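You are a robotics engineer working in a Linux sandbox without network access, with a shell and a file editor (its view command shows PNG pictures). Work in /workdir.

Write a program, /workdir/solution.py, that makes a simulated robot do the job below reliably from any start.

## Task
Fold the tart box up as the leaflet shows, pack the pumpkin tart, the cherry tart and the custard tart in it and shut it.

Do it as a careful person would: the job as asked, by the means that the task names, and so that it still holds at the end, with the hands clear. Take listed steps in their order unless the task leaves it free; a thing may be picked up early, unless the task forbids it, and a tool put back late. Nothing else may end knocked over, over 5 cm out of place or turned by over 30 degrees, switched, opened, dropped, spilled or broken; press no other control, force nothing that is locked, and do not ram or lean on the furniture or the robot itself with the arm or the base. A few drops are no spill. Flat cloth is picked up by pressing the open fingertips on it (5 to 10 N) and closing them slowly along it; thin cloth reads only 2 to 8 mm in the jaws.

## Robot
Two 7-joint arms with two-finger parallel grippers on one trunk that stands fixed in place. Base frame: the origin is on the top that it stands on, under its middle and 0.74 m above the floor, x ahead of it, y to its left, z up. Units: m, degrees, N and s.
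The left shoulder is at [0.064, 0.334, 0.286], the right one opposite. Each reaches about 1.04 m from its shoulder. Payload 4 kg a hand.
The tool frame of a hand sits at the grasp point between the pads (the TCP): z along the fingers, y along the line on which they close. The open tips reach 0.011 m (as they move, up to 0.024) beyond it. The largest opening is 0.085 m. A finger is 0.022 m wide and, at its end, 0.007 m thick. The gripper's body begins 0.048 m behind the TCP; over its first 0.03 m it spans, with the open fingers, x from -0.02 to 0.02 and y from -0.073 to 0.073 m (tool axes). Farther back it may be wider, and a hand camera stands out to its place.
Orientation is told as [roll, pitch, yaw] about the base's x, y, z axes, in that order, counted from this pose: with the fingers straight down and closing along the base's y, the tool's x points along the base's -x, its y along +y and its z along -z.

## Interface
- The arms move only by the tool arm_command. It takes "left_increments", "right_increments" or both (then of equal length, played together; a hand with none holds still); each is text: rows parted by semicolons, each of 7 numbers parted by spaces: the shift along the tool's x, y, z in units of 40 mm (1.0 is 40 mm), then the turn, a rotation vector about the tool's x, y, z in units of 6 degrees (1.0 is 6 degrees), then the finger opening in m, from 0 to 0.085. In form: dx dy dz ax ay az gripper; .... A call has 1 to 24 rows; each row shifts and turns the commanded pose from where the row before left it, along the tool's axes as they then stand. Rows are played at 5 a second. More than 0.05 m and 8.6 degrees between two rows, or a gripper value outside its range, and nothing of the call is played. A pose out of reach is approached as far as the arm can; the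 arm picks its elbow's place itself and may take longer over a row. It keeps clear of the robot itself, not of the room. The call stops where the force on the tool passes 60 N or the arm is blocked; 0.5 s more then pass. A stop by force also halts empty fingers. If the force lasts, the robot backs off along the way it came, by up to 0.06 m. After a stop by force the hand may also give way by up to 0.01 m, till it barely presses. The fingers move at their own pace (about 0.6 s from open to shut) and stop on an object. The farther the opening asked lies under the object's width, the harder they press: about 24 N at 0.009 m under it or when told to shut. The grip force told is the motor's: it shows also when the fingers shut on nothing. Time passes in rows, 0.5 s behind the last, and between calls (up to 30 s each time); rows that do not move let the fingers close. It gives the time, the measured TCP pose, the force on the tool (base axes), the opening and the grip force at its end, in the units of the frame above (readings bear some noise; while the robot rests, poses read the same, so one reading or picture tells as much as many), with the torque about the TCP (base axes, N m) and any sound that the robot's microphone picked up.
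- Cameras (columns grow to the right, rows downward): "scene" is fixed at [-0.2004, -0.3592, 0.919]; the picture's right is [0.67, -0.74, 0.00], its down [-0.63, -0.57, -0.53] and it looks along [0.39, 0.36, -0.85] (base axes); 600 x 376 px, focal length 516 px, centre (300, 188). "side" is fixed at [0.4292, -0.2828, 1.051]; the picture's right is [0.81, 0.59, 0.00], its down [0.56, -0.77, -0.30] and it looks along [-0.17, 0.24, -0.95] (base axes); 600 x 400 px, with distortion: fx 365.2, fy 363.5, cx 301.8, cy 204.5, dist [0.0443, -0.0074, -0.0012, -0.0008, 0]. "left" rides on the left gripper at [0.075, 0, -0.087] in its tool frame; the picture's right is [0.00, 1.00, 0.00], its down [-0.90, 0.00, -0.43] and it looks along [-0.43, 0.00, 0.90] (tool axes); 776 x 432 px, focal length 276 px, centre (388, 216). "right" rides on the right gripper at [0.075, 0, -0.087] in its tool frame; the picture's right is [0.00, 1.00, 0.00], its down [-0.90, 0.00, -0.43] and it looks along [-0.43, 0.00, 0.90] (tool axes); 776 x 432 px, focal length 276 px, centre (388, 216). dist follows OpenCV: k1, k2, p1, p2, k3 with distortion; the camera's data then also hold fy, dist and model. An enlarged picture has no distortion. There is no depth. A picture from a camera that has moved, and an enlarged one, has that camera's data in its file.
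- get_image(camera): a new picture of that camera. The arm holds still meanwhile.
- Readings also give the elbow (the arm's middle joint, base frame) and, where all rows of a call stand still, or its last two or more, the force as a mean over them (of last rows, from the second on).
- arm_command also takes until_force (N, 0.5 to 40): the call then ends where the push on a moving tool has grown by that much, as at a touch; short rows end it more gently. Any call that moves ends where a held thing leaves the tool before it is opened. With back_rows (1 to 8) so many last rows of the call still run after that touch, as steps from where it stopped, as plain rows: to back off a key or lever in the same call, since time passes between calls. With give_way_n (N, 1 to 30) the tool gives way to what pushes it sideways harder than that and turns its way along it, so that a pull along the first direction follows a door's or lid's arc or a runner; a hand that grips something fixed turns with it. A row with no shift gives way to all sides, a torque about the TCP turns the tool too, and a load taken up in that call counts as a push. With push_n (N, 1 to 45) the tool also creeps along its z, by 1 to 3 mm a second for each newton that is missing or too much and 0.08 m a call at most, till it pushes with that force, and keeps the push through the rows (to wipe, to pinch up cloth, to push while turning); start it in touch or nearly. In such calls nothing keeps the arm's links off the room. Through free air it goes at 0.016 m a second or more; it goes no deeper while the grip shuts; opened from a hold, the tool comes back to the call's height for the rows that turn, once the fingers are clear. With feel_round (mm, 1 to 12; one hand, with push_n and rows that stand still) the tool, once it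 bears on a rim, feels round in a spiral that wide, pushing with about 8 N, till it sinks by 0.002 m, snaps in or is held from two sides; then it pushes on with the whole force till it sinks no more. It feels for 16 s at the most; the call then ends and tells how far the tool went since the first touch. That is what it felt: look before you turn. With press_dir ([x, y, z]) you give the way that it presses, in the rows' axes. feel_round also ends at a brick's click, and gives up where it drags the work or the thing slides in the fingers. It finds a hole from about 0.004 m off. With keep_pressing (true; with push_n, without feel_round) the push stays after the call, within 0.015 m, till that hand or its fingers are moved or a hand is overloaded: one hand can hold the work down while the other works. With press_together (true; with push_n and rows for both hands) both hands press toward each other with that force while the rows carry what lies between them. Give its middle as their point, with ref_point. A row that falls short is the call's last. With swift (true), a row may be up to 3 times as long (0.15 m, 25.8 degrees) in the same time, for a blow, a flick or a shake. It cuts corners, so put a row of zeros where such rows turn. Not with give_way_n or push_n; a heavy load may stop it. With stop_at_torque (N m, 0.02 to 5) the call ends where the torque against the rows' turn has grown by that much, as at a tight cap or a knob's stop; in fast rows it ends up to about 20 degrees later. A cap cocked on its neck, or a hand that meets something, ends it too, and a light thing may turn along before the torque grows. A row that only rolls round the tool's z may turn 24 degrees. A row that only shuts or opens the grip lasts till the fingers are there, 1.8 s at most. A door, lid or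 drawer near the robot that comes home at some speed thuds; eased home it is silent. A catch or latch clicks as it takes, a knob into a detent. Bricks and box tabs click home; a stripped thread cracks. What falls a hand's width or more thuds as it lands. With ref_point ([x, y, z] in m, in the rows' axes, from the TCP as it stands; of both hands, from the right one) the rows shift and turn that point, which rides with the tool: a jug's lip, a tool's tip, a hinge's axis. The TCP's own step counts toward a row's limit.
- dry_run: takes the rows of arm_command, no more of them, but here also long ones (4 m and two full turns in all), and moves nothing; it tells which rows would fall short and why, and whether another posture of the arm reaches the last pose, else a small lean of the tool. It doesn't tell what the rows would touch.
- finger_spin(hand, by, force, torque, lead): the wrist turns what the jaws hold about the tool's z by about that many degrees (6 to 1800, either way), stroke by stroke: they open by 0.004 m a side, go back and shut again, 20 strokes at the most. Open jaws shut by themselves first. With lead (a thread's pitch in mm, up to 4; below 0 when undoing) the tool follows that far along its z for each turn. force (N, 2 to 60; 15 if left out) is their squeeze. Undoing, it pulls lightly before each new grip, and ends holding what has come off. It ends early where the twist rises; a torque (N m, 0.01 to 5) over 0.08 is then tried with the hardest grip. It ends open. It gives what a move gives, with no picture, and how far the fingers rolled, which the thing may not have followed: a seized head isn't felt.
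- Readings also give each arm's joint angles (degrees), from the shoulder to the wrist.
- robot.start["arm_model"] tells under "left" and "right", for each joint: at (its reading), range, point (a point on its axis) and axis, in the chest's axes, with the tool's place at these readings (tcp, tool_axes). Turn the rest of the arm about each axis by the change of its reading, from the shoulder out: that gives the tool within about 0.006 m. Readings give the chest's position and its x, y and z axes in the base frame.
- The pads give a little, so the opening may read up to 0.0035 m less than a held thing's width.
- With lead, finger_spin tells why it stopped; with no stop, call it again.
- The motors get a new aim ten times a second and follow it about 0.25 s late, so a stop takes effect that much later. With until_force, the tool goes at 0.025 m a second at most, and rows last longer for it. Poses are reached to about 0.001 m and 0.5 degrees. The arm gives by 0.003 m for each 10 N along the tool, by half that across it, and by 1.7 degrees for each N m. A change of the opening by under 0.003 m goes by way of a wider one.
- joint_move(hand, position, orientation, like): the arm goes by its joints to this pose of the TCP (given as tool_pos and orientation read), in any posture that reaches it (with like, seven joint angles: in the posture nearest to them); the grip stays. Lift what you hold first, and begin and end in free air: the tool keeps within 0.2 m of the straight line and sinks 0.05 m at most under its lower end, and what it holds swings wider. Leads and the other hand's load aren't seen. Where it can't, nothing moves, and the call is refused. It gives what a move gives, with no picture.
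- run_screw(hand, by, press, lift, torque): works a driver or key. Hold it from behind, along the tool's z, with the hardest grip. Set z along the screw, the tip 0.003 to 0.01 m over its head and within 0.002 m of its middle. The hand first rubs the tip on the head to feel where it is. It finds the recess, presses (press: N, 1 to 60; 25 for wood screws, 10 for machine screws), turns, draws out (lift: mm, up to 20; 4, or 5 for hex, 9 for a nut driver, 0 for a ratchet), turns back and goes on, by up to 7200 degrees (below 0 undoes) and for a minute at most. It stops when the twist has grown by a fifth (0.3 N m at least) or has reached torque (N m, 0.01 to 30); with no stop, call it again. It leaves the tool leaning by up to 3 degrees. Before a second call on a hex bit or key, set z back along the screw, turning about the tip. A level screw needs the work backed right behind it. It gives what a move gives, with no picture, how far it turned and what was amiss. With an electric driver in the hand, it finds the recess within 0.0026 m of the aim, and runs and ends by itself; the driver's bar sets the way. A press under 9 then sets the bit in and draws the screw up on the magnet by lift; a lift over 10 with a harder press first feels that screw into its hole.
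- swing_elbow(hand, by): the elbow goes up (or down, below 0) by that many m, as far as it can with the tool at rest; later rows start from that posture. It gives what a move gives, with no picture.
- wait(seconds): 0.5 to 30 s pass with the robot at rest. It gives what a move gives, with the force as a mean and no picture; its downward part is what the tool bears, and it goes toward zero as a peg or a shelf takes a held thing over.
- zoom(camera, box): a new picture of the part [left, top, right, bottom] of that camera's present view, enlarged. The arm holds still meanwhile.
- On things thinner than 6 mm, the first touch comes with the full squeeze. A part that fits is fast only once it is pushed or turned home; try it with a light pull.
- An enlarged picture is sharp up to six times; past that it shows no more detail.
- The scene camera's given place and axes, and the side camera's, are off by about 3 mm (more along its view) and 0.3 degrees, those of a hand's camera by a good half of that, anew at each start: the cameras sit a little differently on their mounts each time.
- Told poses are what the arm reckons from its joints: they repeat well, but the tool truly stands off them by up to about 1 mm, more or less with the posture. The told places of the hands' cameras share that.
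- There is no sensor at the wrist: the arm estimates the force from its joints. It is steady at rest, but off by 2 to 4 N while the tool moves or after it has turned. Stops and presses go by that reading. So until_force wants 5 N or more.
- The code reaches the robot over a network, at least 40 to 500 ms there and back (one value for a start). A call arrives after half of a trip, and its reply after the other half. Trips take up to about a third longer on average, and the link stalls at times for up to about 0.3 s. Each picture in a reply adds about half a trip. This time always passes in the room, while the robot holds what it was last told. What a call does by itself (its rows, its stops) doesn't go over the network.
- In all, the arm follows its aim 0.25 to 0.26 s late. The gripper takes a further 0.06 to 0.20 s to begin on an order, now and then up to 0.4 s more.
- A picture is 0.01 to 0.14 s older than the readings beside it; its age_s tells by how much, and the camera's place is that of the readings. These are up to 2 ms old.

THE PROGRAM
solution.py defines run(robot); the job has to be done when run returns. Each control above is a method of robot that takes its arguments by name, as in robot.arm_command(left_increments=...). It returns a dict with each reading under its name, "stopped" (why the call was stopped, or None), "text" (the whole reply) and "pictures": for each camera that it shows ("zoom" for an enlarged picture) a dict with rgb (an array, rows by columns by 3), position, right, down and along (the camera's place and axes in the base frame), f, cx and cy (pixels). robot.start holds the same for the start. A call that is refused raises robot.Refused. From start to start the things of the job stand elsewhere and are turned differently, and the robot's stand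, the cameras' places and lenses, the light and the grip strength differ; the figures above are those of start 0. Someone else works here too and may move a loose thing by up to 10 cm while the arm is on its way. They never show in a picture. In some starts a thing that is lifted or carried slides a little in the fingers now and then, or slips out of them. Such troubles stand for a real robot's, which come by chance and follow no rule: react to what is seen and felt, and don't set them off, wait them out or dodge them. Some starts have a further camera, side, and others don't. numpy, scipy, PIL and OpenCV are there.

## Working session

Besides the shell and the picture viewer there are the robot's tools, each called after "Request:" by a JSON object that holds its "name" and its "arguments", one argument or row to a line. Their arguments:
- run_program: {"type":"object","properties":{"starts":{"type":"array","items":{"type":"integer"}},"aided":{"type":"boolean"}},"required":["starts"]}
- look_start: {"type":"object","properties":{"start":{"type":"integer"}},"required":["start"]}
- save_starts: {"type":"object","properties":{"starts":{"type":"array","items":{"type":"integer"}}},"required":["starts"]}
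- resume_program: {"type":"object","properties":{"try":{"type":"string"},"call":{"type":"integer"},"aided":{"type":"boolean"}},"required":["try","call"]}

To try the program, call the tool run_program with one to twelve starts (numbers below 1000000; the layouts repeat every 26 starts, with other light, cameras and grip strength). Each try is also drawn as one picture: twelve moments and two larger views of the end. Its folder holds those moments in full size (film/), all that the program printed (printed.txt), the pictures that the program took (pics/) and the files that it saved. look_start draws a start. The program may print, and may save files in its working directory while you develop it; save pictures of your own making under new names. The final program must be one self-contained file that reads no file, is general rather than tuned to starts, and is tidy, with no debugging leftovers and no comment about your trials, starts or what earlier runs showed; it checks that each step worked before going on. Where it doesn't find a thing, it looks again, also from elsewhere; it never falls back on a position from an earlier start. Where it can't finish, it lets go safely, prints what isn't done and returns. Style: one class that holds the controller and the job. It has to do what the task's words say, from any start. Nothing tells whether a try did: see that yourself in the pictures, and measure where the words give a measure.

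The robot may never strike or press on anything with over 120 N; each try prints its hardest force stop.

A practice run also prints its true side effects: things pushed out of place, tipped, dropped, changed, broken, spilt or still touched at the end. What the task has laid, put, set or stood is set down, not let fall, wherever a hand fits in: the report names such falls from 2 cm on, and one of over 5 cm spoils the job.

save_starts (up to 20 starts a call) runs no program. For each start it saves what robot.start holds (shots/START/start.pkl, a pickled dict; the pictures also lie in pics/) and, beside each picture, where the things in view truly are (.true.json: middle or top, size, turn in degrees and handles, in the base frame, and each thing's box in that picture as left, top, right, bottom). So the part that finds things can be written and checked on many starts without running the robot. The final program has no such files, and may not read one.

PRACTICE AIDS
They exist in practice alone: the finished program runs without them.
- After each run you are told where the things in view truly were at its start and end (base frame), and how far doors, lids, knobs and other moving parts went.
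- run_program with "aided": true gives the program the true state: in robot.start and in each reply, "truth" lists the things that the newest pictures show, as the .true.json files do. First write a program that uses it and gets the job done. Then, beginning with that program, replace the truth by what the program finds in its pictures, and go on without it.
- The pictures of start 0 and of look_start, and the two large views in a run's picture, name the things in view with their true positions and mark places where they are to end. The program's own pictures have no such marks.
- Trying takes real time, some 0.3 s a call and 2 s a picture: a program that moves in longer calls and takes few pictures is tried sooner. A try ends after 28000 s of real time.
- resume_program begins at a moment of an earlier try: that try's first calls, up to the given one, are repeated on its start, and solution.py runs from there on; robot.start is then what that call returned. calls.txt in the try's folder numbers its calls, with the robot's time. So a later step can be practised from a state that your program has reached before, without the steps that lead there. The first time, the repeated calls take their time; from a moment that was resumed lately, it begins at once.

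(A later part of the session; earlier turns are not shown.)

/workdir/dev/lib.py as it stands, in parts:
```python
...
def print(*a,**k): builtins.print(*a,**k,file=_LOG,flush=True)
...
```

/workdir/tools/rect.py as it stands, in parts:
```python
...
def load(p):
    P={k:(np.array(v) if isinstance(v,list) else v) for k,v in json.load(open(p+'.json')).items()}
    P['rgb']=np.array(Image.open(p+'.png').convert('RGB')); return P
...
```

View /workdir/pics/m.png

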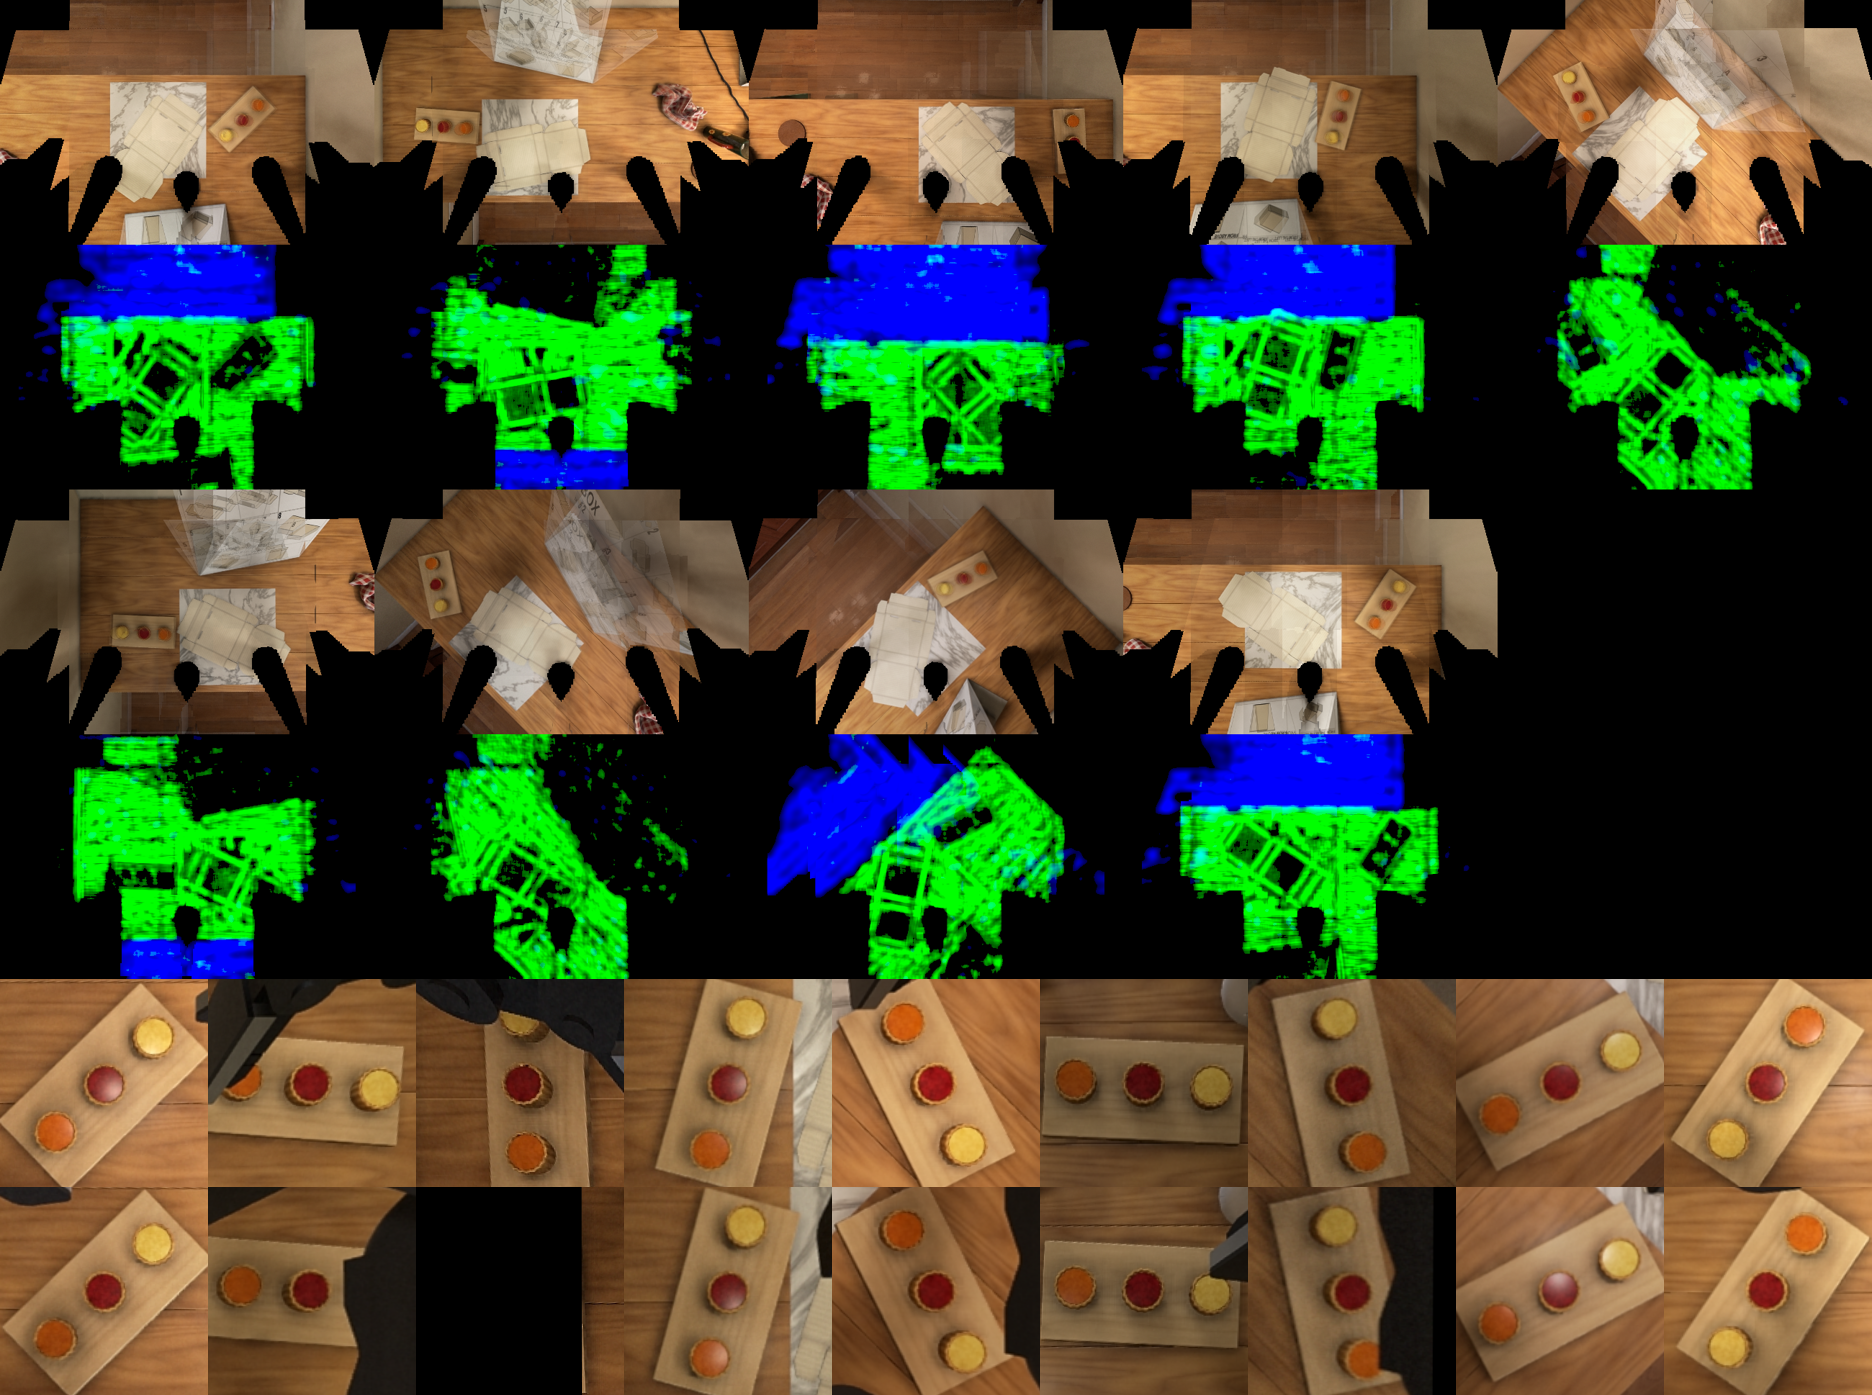

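View /workdir/pics/layouts.png

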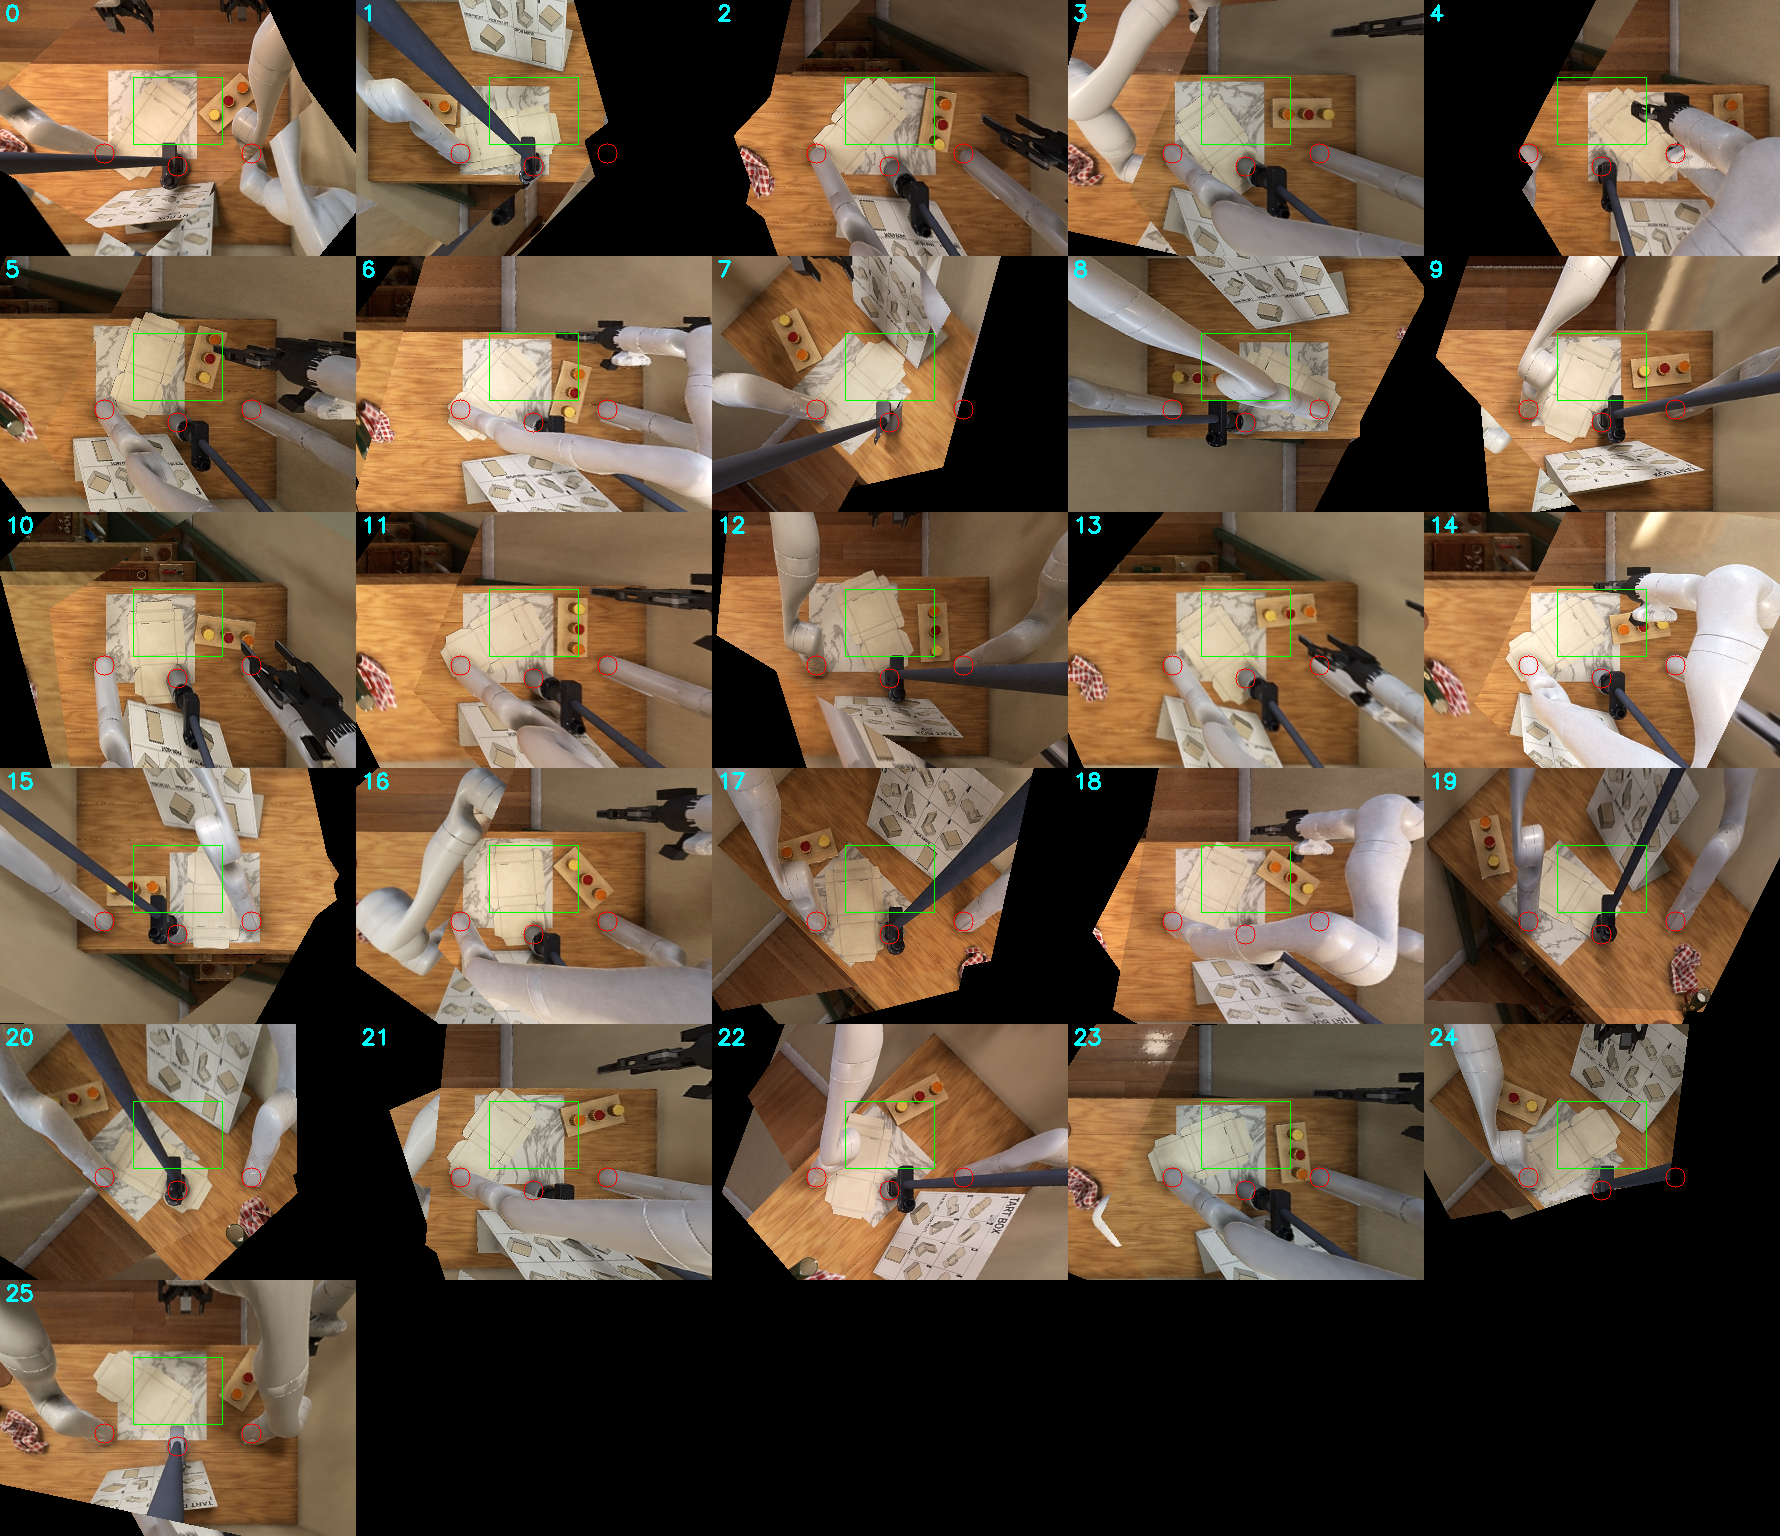

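```bash
cd /workdir; python3 - <<'E'
import pickle,numpy as np
for s in range(26):
    d=pickle.load(open(f'shots/{s}/start.pkl','rb'))
    print(s,*[(np.round(np.array(d[h+'_tool_pos'])*1000).astype(int).tolist(),np.round(d[h+'_orientation']).astype(int).tolist(),int(d[h+'_joint angles'][6])) for h in ('left','right')])
print([k for k in d])
E
cat runs/*/log.txt runs/*/printed.txt 2>/dev/null | grep -oE "(stopped|out of reach|blocked|left the tool|robot's body|commanded pose|refus)[^|]{0,230}" | sed -E 's/[0-9.-]+/N/g' | sort | uniq -c | sort -rn | head -20; grep -l dry_run dev/*; head -c 600 runs/044_start16/calls.txt
```

```text
0 ([376, 28, 279], [0, 0, 0], 135) ([446, -311, 234], [0, 0, 0], 157)
1 ([501, 561, 239], [0, 0, 0], -137) ([370, 70, 312], [0, 0, 0], 128)
2 ([543, 31, 329], [0, 0, 0], 142) ([552, -382, 255], [0, 0, 0], -151)
3 ([539, 71, 293], [0, 0, 0], 141) ([467, -278, 270], [0, 0, 0], 158)
4 ([372, -56, 333], [0, 0, 0], 131) ([168, -663, 338], [0, 0, 0], -105)
5 ([436, 144, 334], [0, 0, 0], 142) ([430, -164, 246], [0, 0, 0], 142)
6 ([424, 177, 322], [0, 0, 0], 151) ([436, -147, 282], [0, 0, 0], 142)
7 ([483, 510, 271], [0, 0, 0], -142) ([371, 63, 299], [0, 0, 0], 129)
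8 ([397, 370, 315], [0, 0, 0], -113) ([454, -80, 326], [0, 0, 0], 142)
9 ([542, -48, 321], [0, 0, 0], 139) ([304, -346, 315], [0, 0, 0], -137)
10 ([542, -33, 324], [0, 0, 0], 138) ([435, -411, 283], [0, 0, 0], -134)
11 ([441, 130, 251], [0, 0, 0], 139) ([391, -244, 340], [0, 0, 0], 147)
12 ([455, 66, 246], [0, 0, 0], 135) ([529, -336, 278], [0, 0, 0], -155)
13 ([454, 80, 330], [0, 0, 0], 142) ([526, -342, 278], [0, 0, 0], -147)
14 ([432, 158, 301], [0, 0, 0], 144) ([404, -219, 336], [0, 0, 0], 141)
15 ([462, 353, 263], [0, 0, 0], -153) ([455, -68, 286], [0, 0, 0], 140)
16 ([544, -2, 318], [0, 0, 0], 141) ([477, -406, 326], [0, 0, 0], -144)
17 ([413, 557, 335], [0, 0, 0], -139) ([375, 31, 313], [0, 0, 0], 131)
18 ([433, 153, 294], [0, 0, 0], 141) ([486, -243, 234], [0, 0, 0], 144)
19 ([450, 567, 313], [0, 0, 0], -138) ([372, 57, 282], [0, 0, 0], 129)
20 ([432, 454, 310], [0, 0, 0], -142) ([376, 2, 291], [0, 0, 0], 133)
21 ([451, 88, 276], [0, 0, 0], 138) ([461, -288, 325], [0, 0, 0], 146)
22 ([491, 233, 240], [0, 0, 0], 147) ([501, -208, 246], [0, 0, 0], 143)
23 ([457, 53, 238], [0, 0, 0], 137) ([469, -387, 319], [0, 0, 0], -145)
24 ([524, 564, 257], [0, 0, 0], -136) ([376, 7, 273], [0, 0, 0], 133)
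25 ([376, -25, 276], [0, 0, 0], 130) ([295, -353, 235], [0, 0, 0], -118)
['stopped', 'text', 'time', 'left_tool_pos', 'left_orientation', 'left_force', 'left_torque', 'left_grip_width', 'left_finger_force', 'left_joint angles', 'left_elbow', 'right_tool_pos', 'right_orientation', 'right_force', 'right_torque', 'right_grip_width', 'right_finger_force', 'right_joint angles', 'right_elbow', 'chest position', 'chest axes', 'head pan, tilt', 'pictures', 'arm_model']
     38 stopped in row N (right hand): TOUCH 
      7 stopped in row N (left hand): TOUCH 
      5 stopped in row N (right hand): the held thing left the tool 
      5 out of reach' in r['text'] or 'blocked' in r['text']: raise RuntimeError('short')
      4 refused"])
      4 out of reach, approached as far as the arm can: row N (row N: joint N, N at its end (N is at the shoulder); short by N m and N degrees) 
      2 out of reach, approached as far as the arm can: row N (row N: joint N at its end (N is at the shoulder); short by N m and N degrees) 
      2 commanded pose now lies on the row's line, as far along as the tool got 
      1 stopped': None, 'text': 'every row is in reach', 'every row is in reach': '', 'truth': [{'name': 'tart box', 'centre': [N, N, N], 'size': [N, N, N], 'yaw': N, 'tilt': N, 'foot_top_z': [N, N]}, {'name': 'pum
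      1 stopped', 'text', 'time', 'left_tool_pos', 'left_orientation', 'left_force', 'left_torque', 'left_grip_width', 'left_finger_force', 'left_joint angles', 'left_elbow', 'right_tool_pos', 'right_orientation', 'right_force', 'right_torque', 
      1 stopped', 'text', 'time', 'left_tool_pos', 'left_orientation', 'left_force', 'left_still pressing with', 'left_torque', 'left_grip_width', 'left_finger_force', 'left_joint angles', 'left_elbow', 'right_tool_pos', 'right_orientation', 'ri
      1 stopped in row N (right hand): the force on the tool changed by as much as was asked; the commanded pose now lies on the row's line, as far along as the tool got stopped in row N (right hand): the force on the tool changed by as much as 
      1 stopped in row N (right hand): the arm was blocked; the commanded pose is now the measured one the right upper arm leant on something, up to N N stops so far: N stopped in row N (right hand): the arm was blocked; the commanded pose is n
      1 stopped in row N (left hand): the force on the tool changed by as much as was asked; the commanded pose now lies on the row's line, as far along as the tool got stopped in row N (left hand): the force on the tool changed by as much as wa
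      1 out of reach, approached as far as the arm can: row N (row N: the arm would meet the robot's body; short by N m and N degrees) 
dev/e1.py
1 0.3 s get_image
2 9.5 s joint_move
3 13.6 s joint_move
4 15.6 s arm_command
5 17.3 s arm_command
6 18.7 s arm_command
7 20.4 s arm_command
8 21.8 s arm_command
9 24.3 s arm_command
10 24.8 s get_image
11 33.2 s joint_move
12 39.4 s joint_move
13 41.4 s arm_command
14 43.2 s arm_command
15 44.7 s arm_command
16 45.2 s get_image
17 53.5 s joint_move
18 55.5 s arm_command
19 57.2 s arm_command
20 59.2 s arm_command
21 61.8 s arm_command
22 63.6 s arm_command
23 69.2 s arm_command
24 85.1 s wait
25 87.0 s arm_command
26 88.7 s arm_command
27 90.4 s arm_command
28 96.9 s joint_move
29 98.8 s join
```

```bash
cd /workdir; cat runs/*/log.txt runs/*/printed.txt 2>/dev/null | grep -E "out of reach, app|left the tool|was blocked" | cut -c1-420 | head -14; sed -n 1,16p dev/e1.py | cut -c1-200; python3 - <<'E'
import pickle,numpy as np
for s in range(26):
    d=pickle.load(open(f'/workdir/shots/{s}/start.pkl','rb'))
    print(s,d.get('head pan, tilt'),np.round(d['pictures']['scene']['position'],2),np.round(d['arm_model']['left']['point'][0],3),end=' | ')
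E
```

```text
#3  t=19.5  left hand out of reach, approached as far as the arm can: row 3 (row 3: joint 4 at its end (1 is at the shoulder); short by 0.011 m and 0.0 degrees) | l p=[0.2523 0.1225 0.0839] err=[ 0.5 -0.5 45.1] rot_err=0.1 F=[0.8, -6.1, 1.1] w=0.0 | r p=[ 0.2675 -0.0563  0.0683] err=[ 0.1 -0.8 35.5] rot_err=0.2 F=[-4.0, -3.6, -0.7] w=0.0
#5  t=21.4  left hand out of reach, approached as far as the arm can: row 1 (row 1: joint 4 at its end (1 is at the shoulder); short by 0.018 m and 0.0 degrees) | l p=[0.252  0.1222 0.0816] err=[ 0.2 -0.8 62.8] rot_err=0.1 F=[-0.2, 0.0, -2.2] w=0.0
#20  right hand out of reach, approached as far as the arm can: row 2 (row 2: the arm would meet the robot's body; short by 0.016 m and 7.0 degrees) | r z=42.3 err=[3.2 1.  8.9] 7.3d F=[1.1, 0.2, -0.9] w=0.0
#8  stopped in row 3 (right hand): the held thing left the tool | r z=36.7 err=[   0.9   -3.5 -123.3] 0.2d F=[-0.8, 0.3, 1.2] w=85.3
#8  stopped in row 2 (right hand): the held thing left the tool | r z=27.8 err=[  -0.2   -1.9 -132.2] 0.9d F=[-1.0, 0.6, 1.2] w=85.3
#92  left hand out of reach, approached as far as the arm can: row 3 (row 3: joint 4, 7 at its end (1 is at the shoulder); short by 0.022 m and 0.0 degrees) | l z=94.5 err=[ 0.4 -0.6 55.7] 0.1d F=[-0.3, 3.0, 0.3] w=0.0
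#8  stopped in row 2 (right hand): the held thing left the tool | r z=28.4 err=[  -0.4   -2.  -131.6] 0.7d F=[-0.5, -0.5, 1.1] w=85.3
#91  left hand out of reach, approached as far as the arm can: row 4 (row 4: joint 4, 7 at its end (1 is at the shoulder); short by 0.012 m and 0.0 degrees) | l z=50.0 err=[ 1.8 -0.8 11.7] 0.5d F=[-1.4, -1.4, 1.3] w=0.0
#13  stopped in row 2 (right hand): the held thing left the tool | r z=47.6 err=[-0.9  0.4  2.3] 0.3d F=[1.5, 0.6, 1.6] w=28.9
#5  left hand out of reach, approached as far as the arm can: row 14 (row 14: joint 6, 7 at its end (1 is at the shoulder); short by 0.004 m and 2.0 degrees) | l z=128.0 err=[-36.3 -55.1 -12. ] 40.7d F=[-3.7, 6.6, 0.8] w=0.0
#10  stopped in row 3 (right hand): the held thing left the tool | r z=31.3 err=[  1.4  -4.3 -78.7] 0.9d F=[-3.7, -2.9, -1.9] w=85.7
#34  left hand out of reach, approached as far as the arm can: row 1 (row 1: joint 4, 7 at its end (1 is at the shoulder); short by 0.015 m and 0.0 degrees) | l z=87.9 err=[ 4.2 -0.8 14.1] 0.6d F=[-1.6, 5.9, 0.3] w=0.0 | r z=73.9 err=[-0.1 -0.5  0.1] 0.2d F=[1.8, -1.2, 3.4] w=0.0
#1  t=1.4 stopped in row 4 (right hand): the arm was blocked; the commanded pose is now the measured one the right upper arm leant on something, up to 19 N stops so far: 1 stopped in row 4 (right hand): the arm was blocked; the commanded pose is now the measured one | l p=[0.3676 0.049  0.2606] err=[  47.6 -121.   100.6] rot_err=0.1 F=[-1.8, -0.7, -1.7] w=0.0 | r p=[ 0.4269 -0.2771  0.237 ] err=[ 106.9 -187.9  -13.2]
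def run(robot):
    d=Dev(robot)
    c,B=d.box()
    R=rpy(0,25.5,0)
    cam=np.array([.075,0,-.087])
    for k,(pos,hh) in enumerate([([0.2,0.13,0.42],0)]):
        t=time.time()
        r=d.go('left',(np.array(pos)-R@cam,R,.085),quiet=False)
        print(r['text'],list(r.get('pictures',{})),r.keys(),time.time()-t)
        P=d.pic('left','top')
        print(P['along'],d.r['time'])
        d.zoom_at('left',P,c+B@[0,-.08,0],.16,'z1')
        d.zoom_at('left',P,c+B@[0,.05,0],.16,'z2')
        d.zoom_at('left',P,c+B@[0,.2,0],.16,'z3')
    r=d.call('dry_run',left_increments='0 0 1 0 0 0 0.085; 0 0 20 0 0 0 0.085')
    print(r)
0 None [-0.2  -0.36  0.92] [ 0.06   0.33  -0.128] | 1 None [-0.34 -0.17  0.77] [ 0.06   0.33  -0.128] | 2 None [1.02 0.8  0.81] [ 0.06   0.33  -0.128] | 3 None [0.47 0.73 0.62] [ 0.06   0.33  -0.128] | 4 None [0.52 0.19 0.83] [ 0.06   0.33  -0.128] | 5 None [0.59 0.72 0.81] [ 0.06   0.33  -0.128] | 6 None [0.5  1.24 1.29] [ 0.06   0.33  -0.128] | 7 None [-0.08 -0.24  0.75] [ 0.06   0.33  -0.128] | 8 None [-0.18 -1.02  0.89] [ 0.06   0.33  -0.128] | 9 None [-0.27  0.41  0.83] [ 0.06   0.33  -0.128] | 10 None [1.1  0.46 0.78] [ 0.06   0.33  -0.128] | 11 None [0.52 0.83 0.61] [ 0.06   0.33  -0.128] | 12 None [-0.19  0.21  0.88] [ 0.06   0.33  -0.128] | 13 None [1.13 1.02 1.12] [ 0.06   0.33  -0.128] | 14 None [0.47 0.57 0.93] [ 0.06   0.33  -0.128] | 15 None [-0.66 -0.63  0.86] [ 0.06   0.33  -0.128] | 16 None [0.54 0.56 0.8 ] [ 0.06   0.33  -0.128] | 17 None [-0.32  0.13  0.86] [ 0.06   0.33  -0.128] | 18 None [0.36 0.84 1.12] [ 0.06   0.33  -0.128] | 19 None [-1.04  0.36  1.25] [ 0.06   0.33  -0.128] | 20 None [-0.41 -0.14  0.79] [ 0.06   0.33  -0.128] | 21 None [0.31 0.81 0.7 ] [ 0.06   0.33  -0.128] | 22 None [-0.23  0.55  0.89] [ 0.06   0.33  -0.128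] | 23 None [0.49 0.84 0.65] [ 0.06   0.33  -0.128] | 24 None [-0.23  0.16  0.89] [ 0.06   0.33  -0.128] | 25 [-12.0, 66.4] [-0.1  -0.01  0.8 ] [ 0.06   0.33  -0.128] | 
```

```bash
cd /workdir; df -h . | tail -1; du -sh runs; ls runs/045_start0/pics | head -8; python3 - <<'E'
import pickle
D=pickle.load(open('/workdir/runs/045_start0/survey.pkl','rb'))
print(list(D['T']))
for k in ('tart box','left side','cherry tart'): print(D['T'][k])
E
cat runs/045_start0/printed.txt | head; cat runs/045_start0/log.txt | cut -c1-200
```

```text
/dev/vda        252G  2.0G   80G   3% /
443M	runs
000_left.json
000_left.png
000_right.json
000_right.png
000_scene.json
000_scene.png
000_side.json
000_side.png
['tart box', 'pumpkin tart', 'inside', 'cherry tart', 'custard tart', 'inner wall', 'wall top', 'front wall', 'tart board', 'right front ear', 'left front ear', 'right side', 'left side', 'back wall', 'right back ear', 'left back ear', 'right lid wing']
{'name': 'tart box', 'centre': [0.212, 0.1, 0.002], 'size': [0.168, 0.153, 0.003], 'yaw': 54.0, 'tilt': 0, 'foot_top_z': [0.0, 0.003], 'at': 38.0}
{'name': 'tart box left side', 'centre': [0.151, 0.015, 0.002], 'moves': 'turns', 'axis': [-0.81, 0.58, 0.0], 'pivot': [0.163, 0.032, 0.002], 'now': 0.0, 'shut_open': [90.0, 0.0], 'at': 38.0}
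{'name': 'cherry tart', 'centre': [0.283, -0.226, 0.019], 'size': [0.053, 0.053, 0.018], 'yaw': 44.0, 'tilt': 0, 'foot_top_z': [0.01, 0.028], 'at': 38.0}
left 13.9 [  34.    6.    2.   95.   12.   87. -122.] [0.099, 0.3099, 0.7041] []
right 29.0 [  28.    6.   -4.   95.   12.   87. -123.] [0.1021, -0.3141, 0.704] []
29.0 (array([  34.,    6.,    2.,   95.,   12.,   87., -122.]), [0.099, 0.3099, 0.7041]) (array([  28.,    6.,   -4.,   95.,   12.,   87., -123.]), [0.1021, -0.3141, 0.704])
33.5 (array([ 32.,  -1.,  -3., 102.,   9.,  68., -37.]), [0.0549, 0.3402, 0.706]) (array([ 26.,  -1.,  -8., 102.,   8.,  67., -37.]), [0.0529, -0.339, 0.706])
38.0 (array([ 28.,  -2.,   9., 103., -13.,  74.,  74.]), [0.0489, 0.342, 0.706]) (array([ 22.,  -2.,   3., 103., -14.,  74.,  75.]), [0.048, -0.3402, 0.7059])
real 7544.254634141922 7582.121341228485 sim 38.0
```

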